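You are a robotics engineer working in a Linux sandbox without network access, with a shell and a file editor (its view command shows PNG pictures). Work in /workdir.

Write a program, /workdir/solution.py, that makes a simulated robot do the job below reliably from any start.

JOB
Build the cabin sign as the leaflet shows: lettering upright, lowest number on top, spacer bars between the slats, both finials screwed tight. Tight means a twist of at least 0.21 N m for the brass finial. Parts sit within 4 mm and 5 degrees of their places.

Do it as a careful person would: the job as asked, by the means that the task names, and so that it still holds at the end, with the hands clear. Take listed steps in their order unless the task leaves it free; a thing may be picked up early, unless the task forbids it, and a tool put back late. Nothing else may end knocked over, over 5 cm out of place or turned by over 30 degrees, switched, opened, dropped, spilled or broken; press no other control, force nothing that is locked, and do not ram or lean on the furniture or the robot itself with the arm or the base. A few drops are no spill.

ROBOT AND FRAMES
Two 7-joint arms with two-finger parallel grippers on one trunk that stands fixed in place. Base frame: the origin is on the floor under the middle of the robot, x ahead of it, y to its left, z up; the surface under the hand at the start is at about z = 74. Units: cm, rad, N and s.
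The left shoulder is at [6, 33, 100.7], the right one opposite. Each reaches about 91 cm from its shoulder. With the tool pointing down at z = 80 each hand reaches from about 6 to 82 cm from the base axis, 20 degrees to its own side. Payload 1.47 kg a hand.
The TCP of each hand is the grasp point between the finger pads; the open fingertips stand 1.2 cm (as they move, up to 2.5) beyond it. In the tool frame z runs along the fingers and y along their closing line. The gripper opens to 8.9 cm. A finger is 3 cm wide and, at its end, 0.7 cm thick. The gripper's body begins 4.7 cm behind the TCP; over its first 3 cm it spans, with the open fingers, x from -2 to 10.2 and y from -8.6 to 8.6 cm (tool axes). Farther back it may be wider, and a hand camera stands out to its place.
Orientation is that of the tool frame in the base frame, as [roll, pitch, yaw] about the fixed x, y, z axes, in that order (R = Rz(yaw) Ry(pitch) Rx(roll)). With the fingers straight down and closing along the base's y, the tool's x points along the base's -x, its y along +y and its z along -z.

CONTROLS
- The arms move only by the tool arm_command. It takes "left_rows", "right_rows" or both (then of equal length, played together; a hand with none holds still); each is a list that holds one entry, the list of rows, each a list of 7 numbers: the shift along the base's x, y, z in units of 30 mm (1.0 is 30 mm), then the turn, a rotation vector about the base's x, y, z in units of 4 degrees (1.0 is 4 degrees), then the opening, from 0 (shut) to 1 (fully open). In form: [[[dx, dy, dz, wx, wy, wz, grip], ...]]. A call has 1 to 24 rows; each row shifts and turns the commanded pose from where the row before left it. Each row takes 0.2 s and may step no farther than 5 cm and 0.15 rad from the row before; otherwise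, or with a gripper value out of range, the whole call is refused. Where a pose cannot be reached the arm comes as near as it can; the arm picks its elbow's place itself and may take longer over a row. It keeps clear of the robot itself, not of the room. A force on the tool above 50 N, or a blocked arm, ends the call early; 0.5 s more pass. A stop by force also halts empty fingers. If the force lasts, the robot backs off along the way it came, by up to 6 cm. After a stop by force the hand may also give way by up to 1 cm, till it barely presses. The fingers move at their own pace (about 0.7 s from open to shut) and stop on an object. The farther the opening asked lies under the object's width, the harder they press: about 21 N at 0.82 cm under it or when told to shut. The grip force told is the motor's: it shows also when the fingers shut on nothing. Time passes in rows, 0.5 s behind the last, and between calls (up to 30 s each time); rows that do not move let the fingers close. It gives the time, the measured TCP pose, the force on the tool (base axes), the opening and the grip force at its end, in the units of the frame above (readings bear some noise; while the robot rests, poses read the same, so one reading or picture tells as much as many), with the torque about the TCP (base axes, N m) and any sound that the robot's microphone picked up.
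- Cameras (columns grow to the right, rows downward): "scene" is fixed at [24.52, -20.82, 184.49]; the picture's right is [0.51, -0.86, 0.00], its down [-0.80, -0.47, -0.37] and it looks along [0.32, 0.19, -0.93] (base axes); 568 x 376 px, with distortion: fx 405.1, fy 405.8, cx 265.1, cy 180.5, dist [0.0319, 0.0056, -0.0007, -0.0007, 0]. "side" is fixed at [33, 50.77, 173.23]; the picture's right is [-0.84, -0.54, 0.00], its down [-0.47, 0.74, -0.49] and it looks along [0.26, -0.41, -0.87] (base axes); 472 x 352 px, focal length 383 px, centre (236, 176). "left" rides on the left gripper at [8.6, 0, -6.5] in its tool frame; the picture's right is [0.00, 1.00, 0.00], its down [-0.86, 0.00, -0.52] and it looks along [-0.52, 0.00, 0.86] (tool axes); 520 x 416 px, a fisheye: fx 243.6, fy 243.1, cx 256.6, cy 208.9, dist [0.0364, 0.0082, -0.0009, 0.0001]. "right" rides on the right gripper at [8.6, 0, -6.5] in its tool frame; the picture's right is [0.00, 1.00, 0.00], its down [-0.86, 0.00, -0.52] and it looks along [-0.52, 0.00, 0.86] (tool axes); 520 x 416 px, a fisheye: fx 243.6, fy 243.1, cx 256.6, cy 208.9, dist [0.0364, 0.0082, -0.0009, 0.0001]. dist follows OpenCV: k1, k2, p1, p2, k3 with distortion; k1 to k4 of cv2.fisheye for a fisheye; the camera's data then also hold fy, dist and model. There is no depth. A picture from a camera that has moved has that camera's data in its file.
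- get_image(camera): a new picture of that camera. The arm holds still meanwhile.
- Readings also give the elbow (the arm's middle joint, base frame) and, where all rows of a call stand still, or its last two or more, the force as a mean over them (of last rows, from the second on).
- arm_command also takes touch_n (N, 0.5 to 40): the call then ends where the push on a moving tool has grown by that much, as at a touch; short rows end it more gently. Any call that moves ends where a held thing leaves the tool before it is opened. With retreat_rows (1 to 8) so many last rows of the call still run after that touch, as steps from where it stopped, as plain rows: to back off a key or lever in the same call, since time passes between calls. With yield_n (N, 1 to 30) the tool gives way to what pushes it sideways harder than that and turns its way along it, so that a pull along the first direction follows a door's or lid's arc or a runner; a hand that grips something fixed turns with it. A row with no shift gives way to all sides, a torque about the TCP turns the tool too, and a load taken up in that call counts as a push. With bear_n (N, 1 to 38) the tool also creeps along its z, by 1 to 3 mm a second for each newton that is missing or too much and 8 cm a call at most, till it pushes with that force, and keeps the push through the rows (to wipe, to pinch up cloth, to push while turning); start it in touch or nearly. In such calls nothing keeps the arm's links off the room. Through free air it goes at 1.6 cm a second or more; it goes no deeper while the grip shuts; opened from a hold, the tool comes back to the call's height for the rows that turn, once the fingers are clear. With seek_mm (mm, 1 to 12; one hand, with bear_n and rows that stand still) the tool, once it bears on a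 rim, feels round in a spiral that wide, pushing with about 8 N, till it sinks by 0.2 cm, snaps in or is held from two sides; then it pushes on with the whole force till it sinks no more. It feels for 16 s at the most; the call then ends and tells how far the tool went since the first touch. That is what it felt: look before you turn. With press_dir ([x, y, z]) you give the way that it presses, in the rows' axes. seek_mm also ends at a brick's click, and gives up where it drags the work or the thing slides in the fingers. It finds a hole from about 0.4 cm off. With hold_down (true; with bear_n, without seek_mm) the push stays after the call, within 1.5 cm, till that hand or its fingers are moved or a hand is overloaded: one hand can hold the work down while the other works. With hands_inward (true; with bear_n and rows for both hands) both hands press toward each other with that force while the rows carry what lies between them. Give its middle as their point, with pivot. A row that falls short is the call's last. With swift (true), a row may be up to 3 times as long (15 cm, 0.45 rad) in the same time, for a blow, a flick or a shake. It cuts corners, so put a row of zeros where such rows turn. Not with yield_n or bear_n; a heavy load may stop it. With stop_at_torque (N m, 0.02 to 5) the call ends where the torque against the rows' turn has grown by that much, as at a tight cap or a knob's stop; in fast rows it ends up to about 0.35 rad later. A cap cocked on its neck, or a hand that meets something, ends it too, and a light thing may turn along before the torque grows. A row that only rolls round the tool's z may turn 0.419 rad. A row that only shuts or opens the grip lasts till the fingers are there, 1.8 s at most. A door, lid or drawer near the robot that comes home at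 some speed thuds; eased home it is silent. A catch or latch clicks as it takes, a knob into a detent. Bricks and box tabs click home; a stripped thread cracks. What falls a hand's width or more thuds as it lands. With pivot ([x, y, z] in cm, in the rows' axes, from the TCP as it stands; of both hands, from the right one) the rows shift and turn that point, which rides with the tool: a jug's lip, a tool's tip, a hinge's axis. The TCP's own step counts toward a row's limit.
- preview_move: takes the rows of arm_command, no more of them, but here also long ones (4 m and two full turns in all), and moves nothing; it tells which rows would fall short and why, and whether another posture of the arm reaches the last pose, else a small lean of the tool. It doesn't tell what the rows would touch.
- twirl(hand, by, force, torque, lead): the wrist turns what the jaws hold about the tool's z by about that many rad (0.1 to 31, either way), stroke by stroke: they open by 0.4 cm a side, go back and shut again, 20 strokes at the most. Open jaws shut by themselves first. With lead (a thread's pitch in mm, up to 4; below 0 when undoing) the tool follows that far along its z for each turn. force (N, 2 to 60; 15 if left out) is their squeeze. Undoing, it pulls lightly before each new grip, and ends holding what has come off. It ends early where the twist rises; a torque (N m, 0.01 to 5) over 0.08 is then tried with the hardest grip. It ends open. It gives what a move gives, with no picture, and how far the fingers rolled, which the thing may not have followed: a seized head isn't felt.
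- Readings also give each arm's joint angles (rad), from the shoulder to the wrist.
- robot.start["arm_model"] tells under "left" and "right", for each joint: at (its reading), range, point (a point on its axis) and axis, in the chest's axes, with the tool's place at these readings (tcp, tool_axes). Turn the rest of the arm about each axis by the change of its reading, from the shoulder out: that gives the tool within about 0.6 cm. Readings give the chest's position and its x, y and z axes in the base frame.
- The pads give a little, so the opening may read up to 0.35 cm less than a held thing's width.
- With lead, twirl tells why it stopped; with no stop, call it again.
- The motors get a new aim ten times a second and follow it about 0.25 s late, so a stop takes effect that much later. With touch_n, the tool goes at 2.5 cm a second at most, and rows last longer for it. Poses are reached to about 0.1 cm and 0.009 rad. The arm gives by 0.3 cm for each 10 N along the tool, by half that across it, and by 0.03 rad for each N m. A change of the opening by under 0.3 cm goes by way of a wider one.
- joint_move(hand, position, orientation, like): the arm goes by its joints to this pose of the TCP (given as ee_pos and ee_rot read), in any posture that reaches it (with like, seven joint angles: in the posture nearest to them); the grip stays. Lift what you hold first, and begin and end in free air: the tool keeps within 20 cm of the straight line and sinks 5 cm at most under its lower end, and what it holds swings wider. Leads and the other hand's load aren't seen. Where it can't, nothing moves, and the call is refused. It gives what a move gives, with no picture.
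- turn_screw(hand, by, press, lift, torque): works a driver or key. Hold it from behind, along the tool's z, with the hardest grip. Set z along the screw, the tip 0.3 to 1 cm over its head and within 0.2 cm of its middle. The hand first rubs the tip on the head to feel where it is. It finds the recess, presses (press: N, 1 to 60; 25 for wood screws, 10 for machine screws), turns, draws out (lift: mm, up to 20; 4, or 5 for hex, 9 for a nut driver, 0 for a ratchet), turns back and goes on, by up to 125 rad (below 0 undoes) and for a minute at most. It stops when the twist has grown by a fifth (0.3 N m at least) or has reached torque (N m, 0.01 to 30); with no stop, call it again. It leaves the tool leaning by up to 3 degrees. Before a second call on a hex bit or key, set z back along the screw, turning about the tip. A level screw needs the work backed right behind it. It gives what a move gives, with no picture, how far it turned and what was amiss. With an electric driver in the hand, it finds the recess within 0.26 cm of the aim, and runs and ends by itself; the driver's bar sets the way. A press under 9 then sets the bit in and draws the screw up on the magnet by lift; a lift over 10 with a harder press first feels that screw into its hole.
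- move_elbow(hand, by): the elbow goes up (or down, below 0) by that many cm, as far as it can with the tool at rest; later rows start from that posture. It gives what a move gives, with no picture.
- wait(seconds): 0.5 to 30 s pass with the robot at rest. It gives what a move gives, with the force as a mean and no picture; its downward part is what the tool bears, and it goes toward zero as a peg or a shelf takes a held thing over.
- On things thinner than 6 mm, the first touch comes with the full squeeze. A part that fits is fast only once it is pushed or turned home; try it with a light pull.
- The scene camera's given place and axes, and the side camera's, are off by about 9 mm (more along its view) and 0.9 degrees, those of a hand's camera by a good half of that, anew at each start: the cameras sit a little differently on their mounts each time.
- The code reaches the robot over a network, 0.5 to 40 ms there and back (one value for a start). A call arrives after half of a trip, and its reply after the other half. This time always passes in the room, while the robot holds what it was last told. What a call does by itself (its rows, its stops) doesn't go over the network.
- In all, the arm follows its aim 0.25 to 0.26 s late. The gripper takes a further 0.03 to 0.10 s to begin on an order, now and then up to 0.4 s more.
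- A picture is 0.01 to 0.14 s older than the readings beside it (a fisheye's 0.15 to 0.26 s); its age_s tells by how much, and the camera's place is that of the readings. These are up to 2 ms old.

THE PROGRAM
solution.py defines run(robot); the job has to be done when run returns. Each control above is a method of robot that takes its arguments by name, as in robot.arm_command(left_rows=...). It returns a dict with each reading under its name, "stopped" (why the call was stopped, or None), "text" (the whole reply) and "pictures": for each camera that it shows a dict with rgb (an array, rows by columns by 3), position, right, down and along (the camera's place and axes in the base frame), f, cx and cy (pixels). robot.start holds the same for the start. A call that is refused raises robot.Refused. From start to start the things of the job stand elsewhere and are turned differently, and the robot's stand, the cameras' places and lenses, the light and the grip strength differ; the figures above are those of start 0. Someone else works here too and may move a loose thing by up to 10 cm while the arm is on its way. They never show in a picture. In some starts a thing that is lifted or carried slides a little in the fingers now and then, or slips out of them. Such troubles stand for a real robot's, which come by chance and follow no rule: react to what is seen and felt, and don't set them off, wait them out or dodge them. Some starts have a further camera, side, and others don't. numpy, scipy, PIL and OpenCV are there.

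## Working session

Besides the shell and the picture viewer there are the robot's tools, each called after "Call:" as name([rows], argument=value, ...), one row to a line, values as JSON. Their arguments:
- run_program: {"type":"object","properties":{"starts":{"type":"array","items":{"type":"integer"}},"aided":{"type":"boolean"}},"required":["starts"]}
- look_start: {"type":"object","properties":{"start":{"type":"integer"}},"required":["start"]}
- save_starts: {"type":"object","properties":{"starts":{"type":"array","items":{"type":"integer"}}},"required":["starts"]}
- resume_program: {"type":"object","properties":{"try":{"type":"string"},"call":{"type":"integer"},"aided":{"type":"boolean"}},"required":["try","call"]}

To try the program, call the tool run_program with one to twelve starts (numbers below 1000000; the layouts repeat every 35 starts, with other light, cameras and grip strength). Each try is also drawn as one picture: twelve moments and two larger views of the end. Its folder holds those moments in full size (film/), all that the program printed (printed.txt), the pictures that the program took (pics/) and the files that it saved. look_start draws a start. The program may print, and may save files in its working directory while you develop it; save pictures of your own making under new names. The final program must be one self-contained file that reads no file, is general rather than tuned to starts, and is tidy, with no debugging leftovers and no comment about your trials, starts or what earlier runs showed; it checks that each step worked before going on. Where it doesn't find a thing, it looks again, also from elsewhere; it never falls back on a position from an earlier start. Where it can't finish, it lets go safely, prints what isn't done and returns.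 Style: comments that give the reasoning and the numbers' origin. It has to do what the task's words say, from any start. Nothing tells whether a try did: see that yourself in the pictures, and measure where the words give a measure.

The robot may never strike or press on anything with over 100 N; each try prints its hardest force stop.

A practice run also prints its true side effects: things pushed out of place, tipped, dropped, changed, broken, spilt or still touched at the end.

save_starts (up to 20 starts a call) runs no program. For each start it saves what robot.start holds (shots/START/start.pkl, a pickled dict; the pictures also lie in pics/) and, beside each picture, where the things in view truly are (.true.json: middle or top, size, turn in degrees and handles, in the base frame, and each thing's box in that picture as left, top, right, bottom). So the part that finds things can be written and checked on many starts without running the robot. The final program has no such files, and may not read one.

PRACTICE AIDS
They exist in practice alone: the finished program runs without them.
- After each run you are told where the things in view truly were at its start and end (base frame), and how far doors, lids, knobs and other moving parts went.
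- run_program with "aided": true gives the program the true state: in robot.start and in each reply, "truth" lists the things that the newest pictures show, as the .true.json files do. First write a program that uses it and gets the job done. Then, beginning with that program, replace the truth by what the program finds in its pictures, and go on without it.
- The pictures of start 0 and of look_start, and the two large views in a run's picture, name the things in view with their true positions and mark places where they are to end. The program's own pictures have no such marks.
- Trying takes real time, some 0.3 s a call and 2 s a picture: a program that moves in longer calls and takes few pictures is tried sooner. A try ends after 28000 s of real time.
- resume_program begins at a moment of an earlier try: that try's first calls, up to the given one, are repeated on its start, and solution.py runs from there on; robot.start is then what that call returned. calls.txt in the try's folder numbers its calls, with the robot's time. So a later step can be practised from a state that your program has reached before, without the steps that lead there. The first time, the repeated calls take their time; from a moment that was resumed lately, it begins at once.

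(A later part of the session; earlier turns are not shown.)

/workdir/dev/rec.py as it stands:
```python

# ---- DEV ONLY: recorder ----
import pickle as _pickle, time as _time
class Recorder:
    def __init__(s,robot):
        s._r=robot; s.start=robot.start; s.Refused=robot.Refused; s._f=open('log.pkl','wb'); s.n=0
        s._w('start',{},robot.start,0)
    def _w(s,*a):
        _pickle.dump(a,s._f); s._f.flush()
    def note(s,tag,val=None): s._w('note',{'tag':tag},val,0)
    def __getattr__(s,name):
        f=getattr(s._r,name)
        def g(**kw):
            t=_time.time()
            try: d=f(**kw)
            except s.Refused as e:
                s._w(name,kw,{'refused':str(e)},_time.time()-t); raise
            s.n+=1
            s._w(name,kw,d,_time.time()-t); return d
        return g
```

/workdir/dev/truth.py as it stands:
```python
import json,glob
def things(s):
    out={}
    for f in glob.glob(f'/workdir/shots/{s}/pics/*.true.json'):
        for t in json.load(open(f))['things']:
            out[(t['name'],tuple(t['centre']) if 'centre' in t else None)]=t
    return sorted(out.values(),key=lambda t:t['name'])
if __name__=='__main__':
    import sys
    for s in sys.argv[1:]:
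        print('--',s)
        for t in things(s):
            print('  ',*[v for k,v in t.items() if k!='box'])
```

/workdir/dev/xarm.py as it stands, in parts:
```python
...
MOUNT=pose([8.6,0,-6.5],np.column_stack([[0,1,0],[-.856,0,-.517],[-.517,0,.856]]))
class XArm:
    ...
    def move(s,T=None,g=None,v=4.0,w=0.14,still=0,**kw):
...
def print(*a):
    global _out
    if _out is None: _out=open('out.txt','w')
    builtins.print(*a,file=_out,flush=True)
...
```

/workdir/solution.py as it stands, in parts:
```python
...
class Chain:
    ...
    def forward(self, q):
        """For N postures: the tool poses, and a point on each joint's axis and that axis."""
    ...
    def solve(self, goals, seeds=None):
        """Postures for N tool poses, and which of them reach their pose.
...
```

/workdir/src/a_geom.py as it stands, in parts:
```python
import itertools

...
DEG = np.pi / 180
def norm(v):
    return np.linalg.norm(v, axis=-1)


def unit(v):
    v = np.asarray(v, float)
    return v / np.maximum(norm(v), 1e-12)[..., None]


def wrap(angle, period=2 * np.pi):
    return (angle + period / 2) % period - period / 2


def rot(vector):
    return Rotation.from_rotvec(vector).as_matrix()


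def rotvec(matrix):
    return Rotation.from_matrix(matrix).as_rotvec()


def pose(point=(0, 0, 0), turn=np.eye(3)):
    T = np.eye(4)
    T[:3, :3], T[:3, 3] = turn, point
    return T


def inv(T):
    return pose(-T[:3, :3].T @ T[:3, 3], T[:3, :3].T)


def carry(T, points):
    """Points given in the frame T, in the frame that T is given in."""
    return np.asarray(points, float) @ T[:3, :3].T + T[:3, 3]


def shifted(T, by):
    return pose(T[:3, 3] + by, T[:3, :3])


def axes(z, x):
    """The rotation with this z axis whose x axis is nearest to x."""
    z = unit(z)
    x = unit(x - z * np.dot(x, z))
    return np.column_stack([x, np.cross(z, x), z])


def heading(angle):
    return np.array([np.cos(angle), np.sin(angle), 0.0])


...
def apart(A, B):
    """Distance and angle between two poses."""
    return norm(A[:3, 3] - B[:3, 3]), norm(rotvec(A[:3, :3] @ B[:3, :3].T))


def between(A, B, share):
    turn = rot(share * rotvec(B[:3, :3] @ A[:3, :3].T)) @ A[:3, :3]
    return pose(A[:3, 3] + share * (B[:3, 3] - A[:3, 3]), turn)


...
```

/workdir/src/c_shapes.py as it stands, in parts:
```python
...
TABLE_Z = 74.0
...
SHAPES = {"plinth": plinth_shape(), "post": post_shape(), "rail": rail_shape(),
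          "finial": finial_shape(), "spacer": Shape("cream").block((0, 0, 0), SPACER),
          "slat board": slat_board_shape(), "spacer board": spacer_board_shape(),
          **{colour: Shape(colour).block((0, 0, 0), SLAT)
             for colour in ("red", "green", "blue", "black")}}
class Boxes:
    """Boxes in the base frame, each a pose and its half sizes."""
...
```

```bash
cd /workdir; sed -i 's/^import itertools/import functools\nimport heapq\nimport itertools/' src/a_geom.py
sed -i 's/^TENON_WIDTH, TENON_LENGTH = .*/TENON_WIDTH, TENON_LENGTH = 2.0, 2.2/; s/^STUD_RADIUS, STUD_LENGTH = .*/STUD_RADIUS, STUD_LENGTH = 0.3, 2.2/; s/^POST_WIDTH, POST_HEIGHT = .*/POST_WIDTH, POST_HEIGHT = 3.4, 18.2/; s/^BALL_RADIUS, .*/BALL_RADIUS, BALL_HEIGHT, FLANGE_RADIUS = 1.42, 2.78, 1.3/' src/c_shapes.py
cat >> src/c_shapes.py <<'E'

def box_between(low, high):
    low, high = np.array(low, float), np.array(high, float)
    return pose((low + high) / 2), np.abs(high - low) / 2


def skin(box, step):
    """Points all over a box's surface, at most this far apart."""
    T, half = box
    ticks = [np.linspace(-1, 1, int(np.ceil(2 * h / step)) + 1) for h in half]
    grid = np.array(list(itertools.product(*ticks)))
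    return carry(T, grid[np.abs(grid).max(1) == 1] * half)


@functools.lru_cache(None)
def skin_of(kind):
    return np.vstack([skin((pose(middle), half), 1.3) for middle, half, _ in SHAPES[kind].boxes])


class Thing:
    """A part or a board, and where it is believed to be."""

    def __init__(self, kind, T):
        self.kind, self.T, self.shape = kind, T, SHAPES[kind]
        self.built = False  # it sits in its place in the sign

    def boxes(self, T=None):
        T = self.T if T is None else T
        return [(T @ pose(middle), half) for middle, half, _ in self.shape.boxes]

    def skin(self, T=None):
        return carry(self.T if T is None else T, skin_of(self.kind))

E
cat > src/d_arm.py <<'E'

# --------------------------------------------------------------------------------------
# The hand's bulk, and one arm's plain moves.
# --------------------------------------------------------------------------------------
FULL_GAP = 8.9
FINGER_HALF_WIDTH = 1.5
TIP = 2.45  # fingertips beyond the TCP at openings up to 4 cm


class Trouble(Exception):
    """A step did not go as planned. Whoever catches this looks again and tries anew."""


@functools.lru_cache(None)
def hand_boxes(gap):
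    """The hand as boxes in the tool frame, the six boxes of the fingers first."""
    # The fingers ride on 5.5 cm links: tips 1.2 cm beyond the TCP when open, 2.5 at most.
    tip = np.sqrt(5.5 ** 2 - (3.55 - (FULL_GAP - gap) / 2) ** 2) - 3.0
    g, w = gap / 2, FINGER_HALF_WIDTH
    pieces = [((-w, g, tip - 1.8), (w, g + 0.75, tip)),
              ((-w, g, tip - 4.2), (w, g + 1.35, tip - 1.8)),
              ((-w, g, tip - 5.8), (w, g + 2.1, tip - 4.2)),
              ((-1.3, g + 0.5, tip - 9.8), (1.3, g + 4.3, tip - 5.8))]
    boxes = [box_between(np.multiply(a, (1, side, 1)), np.multiply(b, (1, side, 1)))
             for a, b in pieces for side in (1, -1)]
    camera = rot(-31 * DEG * Y)
    return boxes + [box_between((-2.4, -5.2, -7.0), (2.4, 5.2, -4.7)),
                    box_between((-3.2, -5.2, -10.0), (3.2, 5.2, -7.0)),
                    box_between((-3.8, -5.6, -19.0), (3.8, 5.6, -10.0)),
                    (pose((9.4, 0, -7.9), camera), np.array([1.6, 1.8, 1.5])),
                    (pose((5.8, 0, -10.6), camera), np.array([2.8, 0.7, 0.6]))]


@functools.lru_cache(None)
def hand_skin(gap):
    """Points on the hand, and the room that each needs: little for fingers, which work
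    close to things, more for the body, whose points lie farther apart."""
    groups = [skin(box, 1.0 if k < 6 else 2.2) for k, box in enumerate(hand_boxes(gap))]
    needs = [np.full(len(group), 0.0 if k < 6 else 0.5) for k, group in enumerate(groups)]
    return np.vstack(groups), np.concatenate(needs)


def tenth(value):
    return round(float(value), 1)


class Arm:
    # Radii that hold upper arm, the forearm's two stretches, wrist and flange, with their
    # joints' housings.
    LINK_RADII = np.array([8.5, 8.0, 7.0, 6.5, 5.0])

    def __init__(self, robot, side):
        self.robot, self.side = robot, side
        start = robot.start
        chest = pose(start["chest position"], rot(rotvec(np.array(start["chest axes"]).T)))
        self.chain = Chain(start["arm_model"][side], chest)
        self.bias = np.zeros(3)  # from the pose readings to where the hand camera puts the tool
        self.read(start)
        self.aim = self.tool.copy()  # the commanded pose, from which rows count
        self.grip = 1.0
        self.held, self.in_hand = None, None
        self.settled = True
        self.other = None

    def read(self, reply):
        def value(name):
            return np.array(reply[f"{self.side}_{name}"], float)

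        turn = Rotation.from_euler("xyz", value("ee_rot")).as_matrix()
        self.tool = pose(value("ee_pos") + self.bias, turn)
        self.q, self.gap = value("joint angles"), float(value("finger_gap"))
        self.force = value("mean force" if f"{self.side}_mean force" in reply else "contact_force")
        self.moment = value("moment")

    def call(self, control, **arguments):
        reply = getattr(self.robot, control)(**arguments)
        self.read(reply)
        self.settled = control == "wait"
        if self.held:
            self.held.T = self.tool @ self.in_hand
        return reply

    def skeleton(self, q):
        """For N postures: the tool poses and the six points that the links run between."""
        T, points, ways = self.chain.forward(q)
        elbow, wrist = points[:, 3], points[:, 4]
        bend = wrist + ways[:, 4] * ((elbow - wrist) * ways[:, 4]).sum(1)[:, None] * 0.7
        top, flange = (T[:, :3, 3] - back * T[:, :3, 2] for back in (25.0, 20.0))
        return T, np.stack([points[:, 0], elbow, bend, wrist, top, flange], 1)

    def boxes(self, q=None, gap=None):
        """Hand and links as boxes in the base frame, now or in another posture."""
        T, bones = self.skeleton(self.q if q is None else q)
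        tool = self.tool if q is None else T[0]
        hand = hand_boxes(tenth(self.gap if gap is None else gap))
        boxes = [(tool @ B, half) for B, half in hand]
        for a, b, r in zip(bones[0], bones[0, 1:], 0.9 * self.LINK_RADII):
            frame = axes(b - a, np.cross(b - a, Z) + 0.01 * tool[:3, 0])
            boxes.append((pose((a + b) / 2, frame), np.array([r, r, norm(b - a) / 2 + 0.7 * r])))
        return boxes

    def clearance(self, postures, obstacles, gap, load=None):
        """The least room around hand, load (points in the tool frame) and links, per posture."""
        points, needs = hand_skin(tenth(gap))
        if load is not None:
            points, needs = np.vstack([points, load]), np.r_[needs, np.zeros(len(load))]
        share = np.linspace(0.2, 1, 5)[:, None, None]
        needs = np.r_[needs, np.tile(self.LINK_RADII, 5)]
        room = []
        for T, bones in zip(*self.skeleton(postures)):
            links = (bones[:-1] + share * (bones[1:] - bones[:-1])).reshape(-1, 3)
            room.append((obstacles.distance(np.vstack([carry(T, points), links])) - needs).min())
        return np.array(room)

    def rows(self, steps, **options):
        """Plays steps of (shift, rotation vector), 24 to a call. Returns why it stopped."""
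        rows = [[*map(float, shift / 3), *map(float, turn / (4 * DEG)), float(self.grip)]
                for shift, turn in steps]
        for first in range(0, len(rows), 24):
            reply = self.call("arm_command", **{f"{self.side}_rows": [rows[first:first + 24]]},
                              **options)
            if reply["stopped"]:
                self.aim = self.tool.copy()
                return reply["stopped"]
        return None

    def line(self, goal, pace=3.0, rest=0, **options):
        """A straight move, pace cm to a row, then so many rows at rest. Returns why it
        stopped early, if it did."""
        shift, turn = goal[:3, 3] - self.aim[:3, 3], rotvec(goal[:3, :3] @ self.aim[:3, :3].T)
        count = int(np.ceil(max(norm(shift) / pace, norm(turn) / 0.13, 0.1)))
        still = (np.zeros(3), np.zeros(3))
        stopped = self.rows([(shift / count, turn / count)] * count + [still] * rest, **options)
        if not stopped:
            self.aim, self.settled = goal.copy(), rest >= 2
        elif "touch_n" in options:
            # After a touch the commanded pose stays on the line, level with the tool.
            way = unit(shift)
            self.aim = shifted(goal, way * np.dot(self.tool[:3, 3] - goal[:3, 3], way))
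        return stopped

    def glide(self, goal, pace=3.0, rest=0):
        """A straight move through free air, which has to arrive."""
        stopped = self.line(goal, pace, rest)
        distance, angle = apart(self.tool, goal)
        if stopped or distance > 0.8 or angle > 0.05:
            self.aim = self.tool.copy()
            raise Trouble(stopped or f"the {self.side} hand fell short of a pose")

    def swing(self, q, goal):
        """Goes by the joints to the posture q, in which the tool has the pose goal."""
        try:
            reply = self.call("joint_move", hand=self.side, like=q.tolist(),
                              position=(goal[:3, 3] - self.bias).tolist(),
                              orientation=Rotation.from_matrix(goal[:3, :3]).as_euler("xyz").tolist())
        except self.robot.Refused as refusal:
            raise Trouble(f"a move of the {self.side} arm was refused: {refusal}") from refusal
        self.aim = self.tool.copy() if reply["stopped"] else goal.copy()
        if reply["stopped"]:
            raise Trouble(reply["stopped"])

    def fingers(self, gap):
        """Opens to this gap, or grips with full force at 0."""
        if abs(gap / FULL_GAP - self.grip) > 0.005:
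            self.grip = float(np.clip(gap / FULL_GAP, 0, 1))
            self.line(self.aim)

    def settle(self):
        """Pictures are up to 0.26 s old, and the arm creeps on that long after a move."""
        if not self.settled:
            self.call("wait", seconds=0.5)

    def load(self):
        return self.held.skin(self.in_hand) if self.held else None

E
cat > src/e_cell.py <<'E'

# --------------------------------------------------------------------------------------
# The work cell: what stands where, and how an arm gets about without touching it.
# --------------------------------------------------------------------------------------
# The bench's furniture in cm from the point midway between the two boards, a few cm larger
# than it measures, since the boards lie up to 2 cm off their usual spots.
TABLE_FRONT, TABLE_BACK, TABLE_HALF_WIDTH = -20.0, 58.0, 59.0
FURNITURE = [((TABLE_FRONT - 4, -63, TABLE_Z - 6), (62, 63, TABLE_Z)),  # table top
             ((31, -46, 104), (62, 14, 140)),  # wall shelf with its brackets and basket
             ((27, -75, 148), (62, 45, 190)),  # upper shelf
             ((57, -90, 60), (70, 90, 190)),  # wall
             ((-90, -100, 40), (12, -60, 190))]  # rack
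# The plate that both arms stand on, and the pole between them, in the base frame.
ROBOT_BODY = [((-20, -48, 60), (15, 48, 76)), ((-12, -5, 74), (2, 5, 190))]


def pointing_down(point, yaw=0.0):
    return pose(point, axes(-Z, heading(yaw)))


class Cell:
    def __init__(self, robot):
        self.robot = robot
        self.left, self.right = self.arms = [Arm(robot, "left"), Arm(robot, "right")]
        self.left.other, self.right.other = self.right, self.left
        self.things = []
        self.middle = None
        # Until the bench has been seen, keep above anything that may stand on it.
        self.room = [box_between(*ends) for ends in ROBOT_BODY]
        self.unseen = [box_between((18, -70, 60), (110, 75, TABLE_Z + 22.6))]

    def furnish(self, slat_board, spacer_board):
        """Places the furniture and the leaflet, once the boards' poses are known."""
        self.middle = (slat_board[:3, 3] + spacer_board[:3, 3]) / 2 * [1, 1, 0]
        self.room += [box_between(self.middle + low, self.middle + high) for low, high in FURNITURE]
        # The leaflet, 42 cm wide and 30 cm long, leans back by 29 degrees from a line 19 to
        # 22 cm behind the spacer board's middle.
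        foot = pose(spacer_board[:3, 3] * [1, 1, 0] + [18.0, 0, TABLE_Z], rot(29 * DEG * Y))
        self.room.append((foot @ pose((4, 0, 14)), np.array([4, 24.5, 17.5])))

    def obstacles(self, without=(), extra=()):
        """Everything but the arms, the things in the hands and those named."""
        skip = [*without, self.left.held, self.right.held]
        boxes = [box for thing in self.things if thing not in skip for box in thing.boxes()]
        return Boxes(self.room + self.unseen + boxes + list(extra))

    @staticmethod
    def bulk(arm):
        return arm.boxes() + (arm.held.boxes() if arm.held else [])

    @staticmethod
    def way_is_free(arm, a, b, obstacles):
        """Checks the straight way in joint space. It has to keep 2 cm off things, less only
        near an end that is closer than that itself."""
        # No joint moves any point of hand or load faster than these radii.
        travel = np.abs(b - a) @ [70, 70, 35, 55, 35, 40, 17]
        postures = np.linspace(a, b, int(travel / 4) + 3)
        load = arm.load()
        first, last = arm.clearance(postures[[0, -1]], obstacles, arm.gap, load)
        gone = np.linspace(0, travel, len(postures))
        needed = np.minimum(2.0, np.minimum(first + 0.04 * gone, last + 0.04 * gone[::-1]) - 0.3)
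        order = sorted(range(1, len(postures) - 1), key=lambda k: (k % 8 != 4, k % 2))
        return all(arm.clearance(postures[k], obstacles, arm.gap, load)[0] >= needed[k]
                   for k in order)

    def route(self, arm, goal, obstacles):
        """Postures that lead to the posture goal: the shortest free path over a few raised
        and drawn-in versions of its ends (Dijkstra, checking edges only when they are due)."""
        nodes = [arm.q, goal]
        for q in (arm.q, goal, (arm.q + goal) / 2):
            T = arm.chain.forward(q)[0][0]
            inward = unit((arm.chain.shoulder + 30 * X - T[:3, 3]) * [1, 1, 0])
            moves = [up * Z + back * inward
                     for up, back in ((7, 0), (15, 0), (26, 0), (8, 8), (18, 10), (28, 16), (5, 20))]
            raised, good = arm.chain.solve([shifted(T, move) for move in moves], q)
            nodes += list(raised[good & (arm.chain.room(raised) > 0.03)])
            nodes.append(np.array([wrap(q[0] + q[2]) / 2, -0.5, 0, 1.9, 0, 1.7, q[6]]))
        roomy = arm.clearance(np.array(nodes), obstacles, arm.gap, arm.load()) > 2.0
        roomy[:2] = True
        queue, done = [(0.0, [0])], set()
        while queue:
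            cost, path = heapq.heappop(queue)
            here = path[-1]
            if here in done or (here and not self.way_is_free(arm, nodes[path[-2]], nodes[here],
                                                               obstacles)):
                continue
            if here == 1:
                return [nodes[k] for k in path[1:]]
            done.add(here)
            for k in np.flatnonzero(roomy):
                heapq.heappush(queue, (cost + 1 + norm(nodes[k] - nodes[here]), path + [k]))
        return None

    def travel(self, arm, goal, q, sweep=()):
        """Takes the tool to the pose goal in the posture q. The other arm is parked first if
        it is in the way of that, or of the postures in sweep that are to follow."""
        other = Boxes(self.bulk(arm.other))
        crowded = arm.clearance(np.array([q, *sweep]), other, arm.gap, arm.load()).min() < 1.5
        path = None if crowded else self.route(arm, q, self.obstacles(extra=self.bulk(arm.other)))
        if path is None and not arm.other.held:
            self.park(arm.other)
            path = self.route(arm, q, self.obstacles(extra=self.bulk(arm.other)))
        if path is None:
            raise Trouble(f"no free way for the {arm.side} arm")
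        self.follow(arm, path, goal)

    @staticmethod
    def follow(arm, path, goal):
        """joint_move refuses ways that stray 20 cm from the straight line or sag 5 cm, so
        legs that come near that are halved."""
        path = list(path)
        while path:
            tools = arm.chain.forward(np.linspace(arm.q, path[0], 9))[0]
            points = tools[:, :3, 3]
            strays = norm(points - np.linspace(points[0], points[-1], 9)).max()
            sags = min(points[0, 2], points[-1, 2]) - points[:, 2].min()
            if strays > 14 or sags > 3:
                path.insert(0, (arm.q + path[0]) / 2)
            else:
                q = path.pop(0)
                arm.swing(q, tools[-1] if path else goal)

    def park(self, arm):
        """Draws a hand back to its own side, high above the table."""
        obstacles = self.obstacles(extra=self.bulk(arm.other))
        side = np.sign(arm.chain.shoulder[1])
        for x, y in ((30, 48), (30, 42), (28, 36), (26, 31)):
            goal = pointing_down((x, side * y, 114))
            q = arm.chain.solve(goal)[0][0]
            if arm.clearance(q, obstacles, FULL_GAP, arm.load())[0] > 3:
                if apart(arm.tool, goal)[0] < 1:
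                    return
                path = self.route(arm, q, obstacles)
                if path:
                    return self.follow(arm, path, goal)
        raise Trouble(f"the {arm.side} arm cannot draw back")

E
cat > tmp/x.py <<'E'
def cam_tool(eye,along,up):
    a=unit(along); return pose(eye,axes(a,np.cross(a,up)))@inv(MOUNT)
def plan(m):
    first={'left':[((52,22,114),(0,0,-1),X)],'right':[((52,-20,114),(0,0,-1),X)]}
    second={'left':[(m+(8,42,114),(0,0,-1),X),(m+(-6,44,112),(0,-.3,-1),Y),(m+(-6,14,112),(0,.15,-1),-Y+.3*X),(m+(14,8,114),(.1,-.1,-1),X-.3*Y)],
            'right':[(m+(18,-14,114),(.15,.1,-1),X+.3*Y),(m+(18,-42,114),(.1,0,-1),X),(m+(-4,-48,112),(0,.3,-1),-Y),(m+(-6,-12,112),(0,-.15,-1),Y+.3*X)]}
    return first,second
def run(robot):
    robot=Recorder(robot)
    cell=Cell(robot)
    def go(views):
        for arm in cell.arms:
            for v in views[arm.side]:
                T=cam_tool(*v); q,ok=arm.chain.solve(T)
                c=arm.clearance(q,cell.obstacles(),8.9)[0]
                if not ok[0] or c<1: print('skip',arm.side,v,ok,c); continue
                try: cell.travel(arm,T,q[0])
                except Trouble as e: print(e); continue
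                arm.settle(); d=robot.get_image(camera=arm.side); seen.update({t['name']:t for t in d['truth']})
    seen={t['name']:t for t in robot.start['truth']}
    go(plan(np.zeros(3))[0])
    cell.furnish(pose(seen['slat board']['centre']),pose(seen['spacer board']['centre']))
    go(plan(cell.middle)[1])
E
cat src/[a-e]_*.py dev/rec.py dev/xarm.py tmp/x.py > solution.py
cat > dev/fake.py <<'E'
# kinematic stand-in for the robot (dev only)
import pickle as _pk
from truth import things as TT
class Fake:
    class Refused(Exception): pass
    def __init__(s,k):
        s.start=_pk.load(open(f'/workdir/shots/{k}/start.pkl','rb')); s.start['truth']=TT(k); s.d=dict(s.start); s.n=0
    def joint_move(s,hand,position,orientation,like):
        s.n+=1; s.d.update({hand+'_ee_pos':position,hand+'_ee_rot':orientation,hand+'_joint angles':like}); return dict(s.d,pictures={})
    def wait(s,seconds): return dict(s.d,pictures={})
    def get_image(s,camera): return dict(s.d,pictures={})
E
cd tmp; cat > t.py <<'E'
import sys,time; sys.path.insert(0,'/workdir/dev')
exec(open('/workdir/solution.py').read()); exec(open('/workdir/dev/fake.py').read()); print=builtins.print
for k in range(35):
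    r=Fake(k); t=time.time()
    try: run(r)
    except KeyError: continue
    print(k,r.n,round(time.time()-t,1),end='; ')
E
python3 t.py
```

```text
0 11 2.8; 1 10 2.7; 2 10 2.8; 3 10 2.8; 4 10 2.8; 6 10 2.8; 7 11 2.8; 8 10 2.8; 9 10 2.8; 10 10 2.7; 11 10 2.7; 12 10 2.6; 13 10 2.6; 14 10 2.6; 15 10 2.7; 16 10 2.7; 17 10 2.5; 18 10 2.6; 19 10 2.5; 20 10 2.3; 21 10 2.9; 22 10 3.1; 23 10 3.3; 24 10 3.4; 25 10 3.4; no free way for the left arm
no free way for the left arm
no free way for the left arm
no free way for the left arm
no free way for the left arm
26 7 2.8; 27 10 3.3; 28 10 3.7; 29 10 3.4; 30 11 3.3; 31 10 3.2; 32 10 3.4; 34 10 3.4; 
```

```bash
cd /workdir && ls -la . src dev tmp runs && wc -l src/* dev/* tmp/*.py
```

```text
.:
total 76
drwxr-xr-x  9 agent agent  4096 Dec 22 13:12 .
drwxr-xr-x 22 root  root   4096 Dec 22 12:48 ..
drwxr-xr-x  2 agent agent  4096 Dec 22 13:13 dev
drwxr-xr-x  2 agent agent  4096 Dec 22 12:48 pics
drwxr-xr-x  6 agent agent  4096 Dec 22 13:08 runs
drwxr-xr-x 37 agent agent  4096 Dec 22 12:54 shots
-rw-r--r--  1 agent agent 34288 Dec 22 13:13 solution.py
drwxr-xr-x  2 agent agent  4096 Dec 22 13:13 src
drwxr-xr-x  3 agent agent  4096 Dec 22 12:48 start0
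drwxr-xr-x  2 agent agent  4096 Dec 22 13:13 tmp

dev:
total 48
drwxr-xr-x 2 agent agent 4096 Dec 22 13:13 .
drwxr-xr-x 9 agent agent 4096 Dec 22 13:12 ..
-rw-r--r-- 1 agent agent 2090 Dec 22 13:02 ba.py
-rw-r--r-- 1 agent agent 1724 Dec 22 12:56 base.py
-rw-r--r-- 1 agent agent  590 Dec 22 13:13 fake.py
-rw-r--r-- 1 agent agent 4474 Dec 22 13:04 fit0.py
-rw-r--r-- 1 agent agent  513 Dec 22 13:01 logs.py
-rw-r--r-- 1 agent agent  756 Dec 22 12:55 mont.py
-rw-r--r-- 1 agent agent  703 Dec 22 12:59 rec.py
-rw-r--r-- 1 agent agent  465 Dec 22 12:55 truth.py
-rw-r--r-- 1 agent agent 2540 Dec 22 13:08 xarm.py

runs:
total 24
drwxr-xr-x 6 agent agent 4096 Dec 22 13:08 .
drwxr-xr-x 9 agent agent 4096 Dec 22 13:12 ..
drwxr-xr-x 4 agent agent 4096 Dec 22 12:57 003_start3
drwxr-xr-x 4 agent agent 4096 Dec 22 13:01 004_start6
drwxr-xr-x 4 agent agent 4096 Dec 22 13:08 005_start6
drwxr-xr-x 4 agent agent 4096 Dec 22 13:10 006_start6

src:
total 48
drwxr-xr-x 2 agent agent 4096 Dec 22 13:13 .
drwxr-xr-x 9 agent agent 4096 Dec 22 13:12 ..
-rw-r--r-- 1 agent agent 1982 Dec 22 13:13 a_geom.py
-rw-r--r-- 1 agent agent 3472 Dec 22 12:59 b_kin.py
-rw-r--r-- 1 agent agent 8699 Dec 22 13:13 c_shapes.py
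-rw-r--r-- 1 agent agent 8376 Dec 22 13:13 d_arm.py
-rw-r--r-- 1 agent agent 7242 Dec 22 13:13 e_cell.py

tmp:
total 7164
drwxr-xr-x 2 agent agent    4096 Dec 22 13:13 .
drwxr-xr-x 9 agent agent    4096 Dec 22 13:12 ..
-rw-r--r-- 1 agent agent  907665 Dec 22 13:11 a.png
-rw-r--r-- 1 agent agent 3772781 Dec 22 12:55 b.png
-rw-r--r-- 1 agent agent     248 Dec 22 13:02 ba4.npy
-rw-r--r-- 1 agent agent    2863 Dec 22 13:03 fit4.pkl
-rw-r--r-- 1 agent agent 2618985 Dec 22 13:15 log.pkl
-rw-r--r-- 1 agent agent     302 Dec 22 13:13 t.py
-rw-r--r-- 1 agent agent    1230 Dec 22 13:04 t2.py
-rw-r--r-- 1 agent agent    1274 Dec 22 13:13 x.py
   85 src/a_geom.py
   68 src/b_kin.py
  199 src/c_shapes.py
  175 src/d_arm.py
  137 src/e_cell.py
   34 dev/ba.py
   34 dev/base.py
   11 dev/fake.py
   66 dev/fit0.py
   14 dev/logs.py
   15 dev/mont.py
   20 dev/rec.py
   13 dev/truth.py
   49 dev/xarm.py
    7 tmp/t.py
   16 tmp/t2.py
   23 tmp/x.py
  966 total
```

```bash
cd /workdir && cat src/a_geom.py src/b_kin.py src/c_shapes.py
```

```text
import functools
import heapq
import itertools

import cv2
import numpy as np
from scipy import ndimage
from scipy.spatial.transform import Rotation

# --------------------------------------------------------------------------------------
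# Poses: 4 x 4 matrices, lengths in cm, angles in rad.
# --------------------------------------------------------------------------------------
X, Y, Z = np.eye(3)
DEG = np.pi / 180


def norm(v):
    return np.linalg.norm(v, axis=-1)


def unit(v):
    v = np.asarray(v, float)
    return v / np.maximum(norm(v), 1e-12)[..., None]


def wrap(angle, period=2 * np.pi):
    return (angle + period / 2) % period - period / 2


def rot(vector):
    return Rotation.from_rotvec(vector).as_matrix()


def rotvec(matrix):
    return Rotation.from_matrix(matrix).as_rotvec()


def pose(point=(0, 0, 0), turn=np.eye(3)):
    T = np.eye(4)
    T[:3, :3], T[:3, 3] = turn, point
    return T


def inv(T):
    return pose(-T[:3, :3].T @ T[:3, 3], T[:3, :3].T)


def carry(T, points):
    """Points given in the frame T, in the frame that T is given in."""
    return np.asarray(points, float) @ T[:3, :3].T + T[:3, 3]


def shifted(T, by):
    return pose(T[:3, 3] + by, T[:3, :3])


def axes(z, x):
    """The rotation with this z axis whose x axis is nearest to x."""
    z = unit(z)
    x = unit(x - z * np.dot(x, z))
    return np.column_stack([x, np.cross(z, x), z])


def heading(angle):
    return np.array([np.cos(angle), np.sin(angle), 0.0])


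def yaw_of(vector):
    return np.arctan2(vector[1], vector[0])


def apart(A, B):
    """Distance and angle between two poses."""
    return norm(A[:3, 3] - B[:3, 3]), norm(rotvec(A[:3, :3] @ B[:3, :3].T))


def between(A, B, share):
    turn = rot(share * rotvec(B[:3, :3] @ A[:3, :3].T)) @ A[:3, :3]
    return pose(A[:3, 3] + share * (B[:3, 3] - A[:3, 3]), turn)


def skew(v):
    """Cross-product matrices of an array of vectors."""
    return np.cross(np.eye(3), np.asarray(v)[..., None, :])


# --------------------------------------------------------------------------------------
# Kinematics of one arm, from robot.start["arm_model"].
# --------------------------------------------------------------------------------------
class Chain:
    def __init__(self, model, chest):
        self.at = np.array(model["at"])
        self.low, self.high = np.array(model["range"]).T
        self.points = carry(chest, model["point"])
        self.axes = unit(np.array(model["axis"]) @ chest[:3, :3].T)
        self.tool = chest @ pose(model["tcp"], rot(rotvec(np.array(model["tool_axes"]).T)))
        self.shoulder = self.points[0]
        self.cross = skew(self.axes)

    def forward(self, q):
        """For N postures: the tool poses, and a point on each joint's axis and that axis."""
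        change = np.atleast_2d(q) - self.at
        n = len(change)
        R, t = np.tile(np.eye(3), (n, 1, 1)), np.zeros((n, 3))
        points, ways = np.empty((n, 7, 3)), np.empty((n, 7, 3))
        for j, K in enumerate(self.cross):
            points[:, j], ways[:, j] = R @ self.points[j] + t, R @ self.axes[j]
            a = change[:, j, None, None]
            R = R @ (np.eye(3) + np.sin(a) * K + (1 - np.cos(a)) * (K @ K))
            t = points[:, j] - R @ self.points[j]
        T = np.tile(np.eye(4), (n, 1, 1))
        T[:, :3, :3], T[:, :3, 3] = R @ self.tool[:3, :3], R @ self.tool[:3, 3] + t
        return T, points, ways

    def solve(self, goals, seeds=None):
        """Postures for N tool poses, and which of them reach their pose.

        Joint 3 stays as in the seed (0 by default: elbow on top), which leaves six joints
        for damped Newton steps. Seeded postures are not wrapped, so that they stay on the
        seed's side of the joints' ends."""
        goals = np.reshape(goals, (-1, 4, 4))
        if seeds is None:
            q = np.tile([0.0, 0.2, 0.0, 1.6, 0.0, 1.3, 0.0], (len(goals), 1))
            wrist = goals[:, :3, 3] - 25.0 * goals[:, :3, 2] - self.shoulder
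            q[:, 0] = np.arctan2(wrist[:, 1], wrist[:, 0]) * np.sign(self.axes[0, 2])
            T, _, ways = self.forward(q)
            x, wanted = T[:, :3, 0], goals[:, :3, 0]
            q[:, 6] = np.arctan2((np.cross(x, wanted) * ways[:, 6]).sum(1), (x * wanted).sum(1))
        else:
            q = np.array(np.broadcast_to(seeds, (len(goals), 7)))
        lever = 25.0  # cm that weigh as much as a radian: about the length of the hand
        miss = np.full(len(q), np.inf)
        for _ in range(24):
            busy = miss > 0.005
            if not busy.any():
                break
            T, points, ways = self.forward(q[busy])
            turn = rotvec(goals[busy, :3, :3] @ T[:, :3, :3].transpose(0, 2, 1))
            error = np.hstack([goals[busy, :3, 3] - T[:, :3, 3], lever * turn])
            J = np.concatenate([np.cross(ways, T[:, None, :3, 3] - points), lever * ways], 2)
            J[:, 2] = 0
            miss[busy] = norm(error)
            damping = (0.05 + 0.5 * miss[busy])[:, None, None] * np.eye(7)
            step = np.linalg.solve(J @ J.transpose(0, 2, 1) + damping, J @ error[..., None])
            q[busy] += step[..., 0] / np.maximum(1, np.abs(step).max(1) / 0.6)
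        if seeds is None:
            q[:, ::2] = wrap(q[:, ::2])
        return q, miss < 0.05

    def room(self, q):
        """The least distance of any joint from its ends, per posture."""
        return np.minimum(q - self.low, self.high - q).min(-1)


# --------------------------------------------------------------------------------------
# The kit. Outer sizes are the kit's; joints and fittings were measured in close pictures.
# --------------------------------------------------------------------------------------
TABLE_Z = 74.0
PLINTH = np.array([34.0, 11.0, 3.6])
SPAN = 12.9  # from the plinth's middle to each mortise, and so to each of the rail's holes
MORTISE = 2.26
POST_WIDTH, POST_HEIGHT = 3.4, 18.2
TENON_WIDTH, TENON_LENGTH = 2.0, 2.2
STUD_RADIUS, STUD_LENGTH = 0.3, 2.2
GROOVE_WIDTH, GROOVE_DEPTH = 1.34, 1.1
SLAT = np.array([24.3, 1.2, 3.6])
SPACER = np.array([24.3, 1.2, 1.2])
RAIL = np.array([31.0, 4.2, 1.2])
RAIL_HOLE_RADIUS = 0.45
BALL_RADIUS, BALL_HEIGHT, FLANGE_RADIUS = 1.42, 2.78, 1.3
BOARD = np.array([33.0, 19.0, 0.8])
CORNERS = np.array(list(itertools.product((-1, 1), repeat=3)), float)


class Shape:
    """Boxes (for hiding and colliding) and edges (for fitting to pictures) of one thing."""

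    def __init__(self, colour):
        self.colour = colour
        self.boxes, self.samples, self.rods, self.balls = [], [], [], []

    def edge(self, a, b, one, other):
        """A straight edge between the faces with these two outward normals."""
        a, b = np.array(a, float), np.array(b, float)
        count = max(3, int(norm(b - a) / (0.8 if norm(b - a) > 6 else 0.25)))
        for share in np.linspace(0, 1, count + 2)[1:-1]:
            self.samples.append((a + share * (b - a), unit(b - a), one, other))

    def prism(self, outline, bottom, top):
        """The edges of a prism along z. Its outline runs anticlockwise, a hole's clockwise."""
        points = np.array([[x, y, 0.0] for x, y in outline])
        sides = unit(np.cross(np.roll(points, -1, 0) - points, Z))
        for k, (a, b) in enumerate(zip(points, np.roll(points, -1, 0))):
            self.edge(a + top * Z, b + top * Z, sides[k], Z)
            self.edge(a + bottom * Z, b + bottom * Z, sides[k], -Z)
            if np.cross(sides[k - 1], sides[k])[2] > 0.5:
                self.edge(a + bottom * Z, a + top * Z, sides[k - 1], sides[k])

    def block(self, middle, size, colour=None, edges=True):
        middle, half = np.array(middle, float), np.array(size, float) / 2
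        self.boxes.append((middle, half, colour or self.colour))
        if edges:
            self.prism(rectangle(middle, half), middle[2] - half[2], middle[2] + half[2])
        return self

    def ring(self, middle, radius, face, hole):
        for angle in np.arange(16) * np.pi / 8:
            out = heading(angle)
            self.samples.append((middle + radius * out, np.cross(Z, out), face,
                                 -out if hole else out))

    def outline(self, eye):
        """The edge points that face an eye at this place in the shape's frame: their
        places, their edges' directions, the ways out of the solid, and which are silhouette."""
        point, along, one, other = np.array(self.samples).transpose(1, 0, 2)
        sight = unit(eye - point)
        a, b = (one * sight).sum(1), (other * sight).sum(1)
        keep = np.maximum(a, b) > 0.02
        groups = [(point[keep], along[keep], unit(one + other)[keep], (a * b < 0)[keep])]
        for middle, radius in self.rods:
            out = unit(np.cross(Z, eye - middle)) * [[1], [-1]]
            groups.append((middle + radius * out, np.array([Z, Z]), out, [False, False]))
        for middle, radius in self.balls:
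            frame = axes(eye - middle, np.array([0.3, 0.5, 0.1]))
            out = np.array([heading(a) for a in np.arange(32) * np.pi / 16]) @ frame.T
            sine = min(radius / norm(eye - middle), 0.9)
            rim = middle + radius * (np.sqrt(1 - sine ** 2) * out + sine * frame[:, 2])
            groups.append((rim, np.cross(frame[:, 2], out), out, np.ones(32, bool)))
        return [np.concatenate(column) for column in zip(*groups)]


def rectangle(middle, half):
    return [(middle[0] + i * half[0], middle[1] + j * half[1])
            for i, j in ((1, 1), (-1, 1), (-1, -1), (1, -1))]


def plinth_shape():
    shape = Shape("wood").block((0, 0, 0), PLINTH)
    for end in (-SPAN, SPAN):
        hole = rectangle((end, 0), (MORTISE / 2, MORTISE / 2))
        shape.prism(hole[::-1], -PLINTH[2] / 2, PLINTH[2] / 2)
    return shape


def post_shape():
    """Origin in the middle of the body, z towards the stud, x out of the groove."""
    w, h, g = POST_WIDTH / 2, POST_HEIGHT / 2, GROOVE_WIDTH / 2
    shape = Shape("wood").block((0, 0, 0), (2 * w, 2 * w, 2 * h), edges=False)
    floor = w - GROOVE_DEPTH
    shape.prism(rectangle((0, 0), (w, w)) + [(w, -g), (floor, -g), (floor, g), (w, g)], -h, h)
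    shape.block((0, 0, -h - TENON_LENGTH / 2), (TENON_WIDTH, TENON_WIDTH, TENON_LENGTH))
    shape.block((0, 0, h + STUD_LENGTH / 2), (0.42, 0.42, STUD_LENGTH), "steel", edges=False)
    shape.rods = [((h + z) * Z, STUD_RADIUS) for z in np.linspace(0.3, STUD_LENGTH - 0.3, 6)]
    return shape


def rail_shape():
    shape = Shape("wood").block((0, 0, 0), RAIL)
    for end, side in itertools.product((-SPAN, SPAN), (-1, 1)):
        shape.ring(end * X + side * RAIL[2] / 2 * Z, RAIL_HOLE_RADIUS, side * Z, hole=True)
    return shape


def finial_shape():
    """Origin in the middle of the ball, the threaded foot towards -z."""
    shape = Shape("brass").block((0, 0, 0), (1.65, 1.65, 1.65), edges=False)
    shape.block((0, 0, 0.5 - BALL_HEIGHT), (1.7, 1.7, 1.0), edges=False)
    shape.balls = [(np.zeros(3), BALL_RADIUS)]
    shape.ring(-BALL_HEIGHT * Z, FLANGE_RADIUS, -Z, hole=False)
    return shape


def slat_board_shape():
    """x towards the block with the two sockets, which is the end far from the robot."""
    shape = Shape("board").block((0, 0, 0), BOARD)
    shape.block((13.2, 0, 1.5), (4.6, 17.0, 2.2), "pine")
    return shape


def spacer_board_shape():
    shape = Shape("board").block((0, 0, 0), BOARD)
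    for x in (-11.0, 4.2):
        shape.block((x, 0.5, 0.8), (0.9, 17.0, 0.8), "pine")
    return shape


SHAPES = {"plinth": plinth_shape(), "post": post_shape(), "rail": rail_shape(),
          "finial": finial_shape(), "spacer": Shape("cream").block((0, 0, 0), SPACER),
          "slat board": slat_board_shape(), "spacer board": spacer_board_shape(),
          **{colour: Shape(colour).block((0, 0, 0), SLAT)
             for colour in ("red", "green", "blue", "black")}}


class Boxes:
    """Boxes in the base frame, each a pose and its half sizes."""

    def __init__(self, boxes):
        poses = np.reshape([T for T, _ in boxes], (-1, 4, 4))
        self.half = np.reshape([half for _, half in boxes], (-1, 1, 3))
        self.turn = poses[:, :3, :3]
        self.middle = poses[:, None, :3, 3]

    def distance(self, points):
        """Signed distance from each point to the nearest box."""
        beyond = np.abs((points - self.middle) @ self.turn) - self.half
        outside = np.maximum(beyond, 0)
        distance = np.sqrt(np.einsum("bpk,bpk->bp", outside, outside))
        inside = np.maximum(np.maximum(beyond[..., 0], beyond[..., 1]), beyond[..., 2])
        return (distance + np.minimum(inside, 0)).min(0, initial=99.0)

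    def hide(self, eye, points):
        """Which points have a box between them and the eye (slab test)."""
        start = (points - self.middle) @ self.turn
        way = (eye - self.middle) @ self.turn - start
        way = 1 / np.where(np.abs(way) < 1e-9, 1e-9, way)
        mid, spread = -start * way, self.half * np.abs(way)
        enter, leave = (mid - spread).max(2), (mid + spread).min(2)
        return ((enter < leave) & (leave > 0) & (enter < 1)).any(0)


def box_between(low, high):
    low, high = np.array(low, float), np.array(high, float)
    return pose((low + high) / 2), np.abs(high - low) / 2


def skin(box, step):
    """Points all over a box's surface, at most this far apart."""
    T, half = box
    ticks = [np.linspace(-1, 1, int(np.ceil(2 * h / step)) + 1) for h in half]
    grid = np.array(list(itertools.product(*ticks)))
    return carry(T, grid[np.abs(grid).max(1) == 1] * half)


@functools.lru_cache(None)
def skin_of(kind):
    return np.vstack([skin((pose(middle), half), 1.3) for middle, half, _ in SHAPES[kind].boxes])


class Thing:
    """A part or a board, and where it is believed to be."""

    def __init__(self, kind, T):
        self.kind, self.T, self.shape = kind, T, SHAPES[kind]
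        self.built = False  # it sits in its place in the sign

    def boxes(self, T=None):
        T = self.T if T is None else T
        return [(T @ pose(middle), half) for middle, half, _ in self.shape.boxes]

    def skin(self, T=None):
        return carry(self.T if T is None else T, skin_of(self.kind))
```

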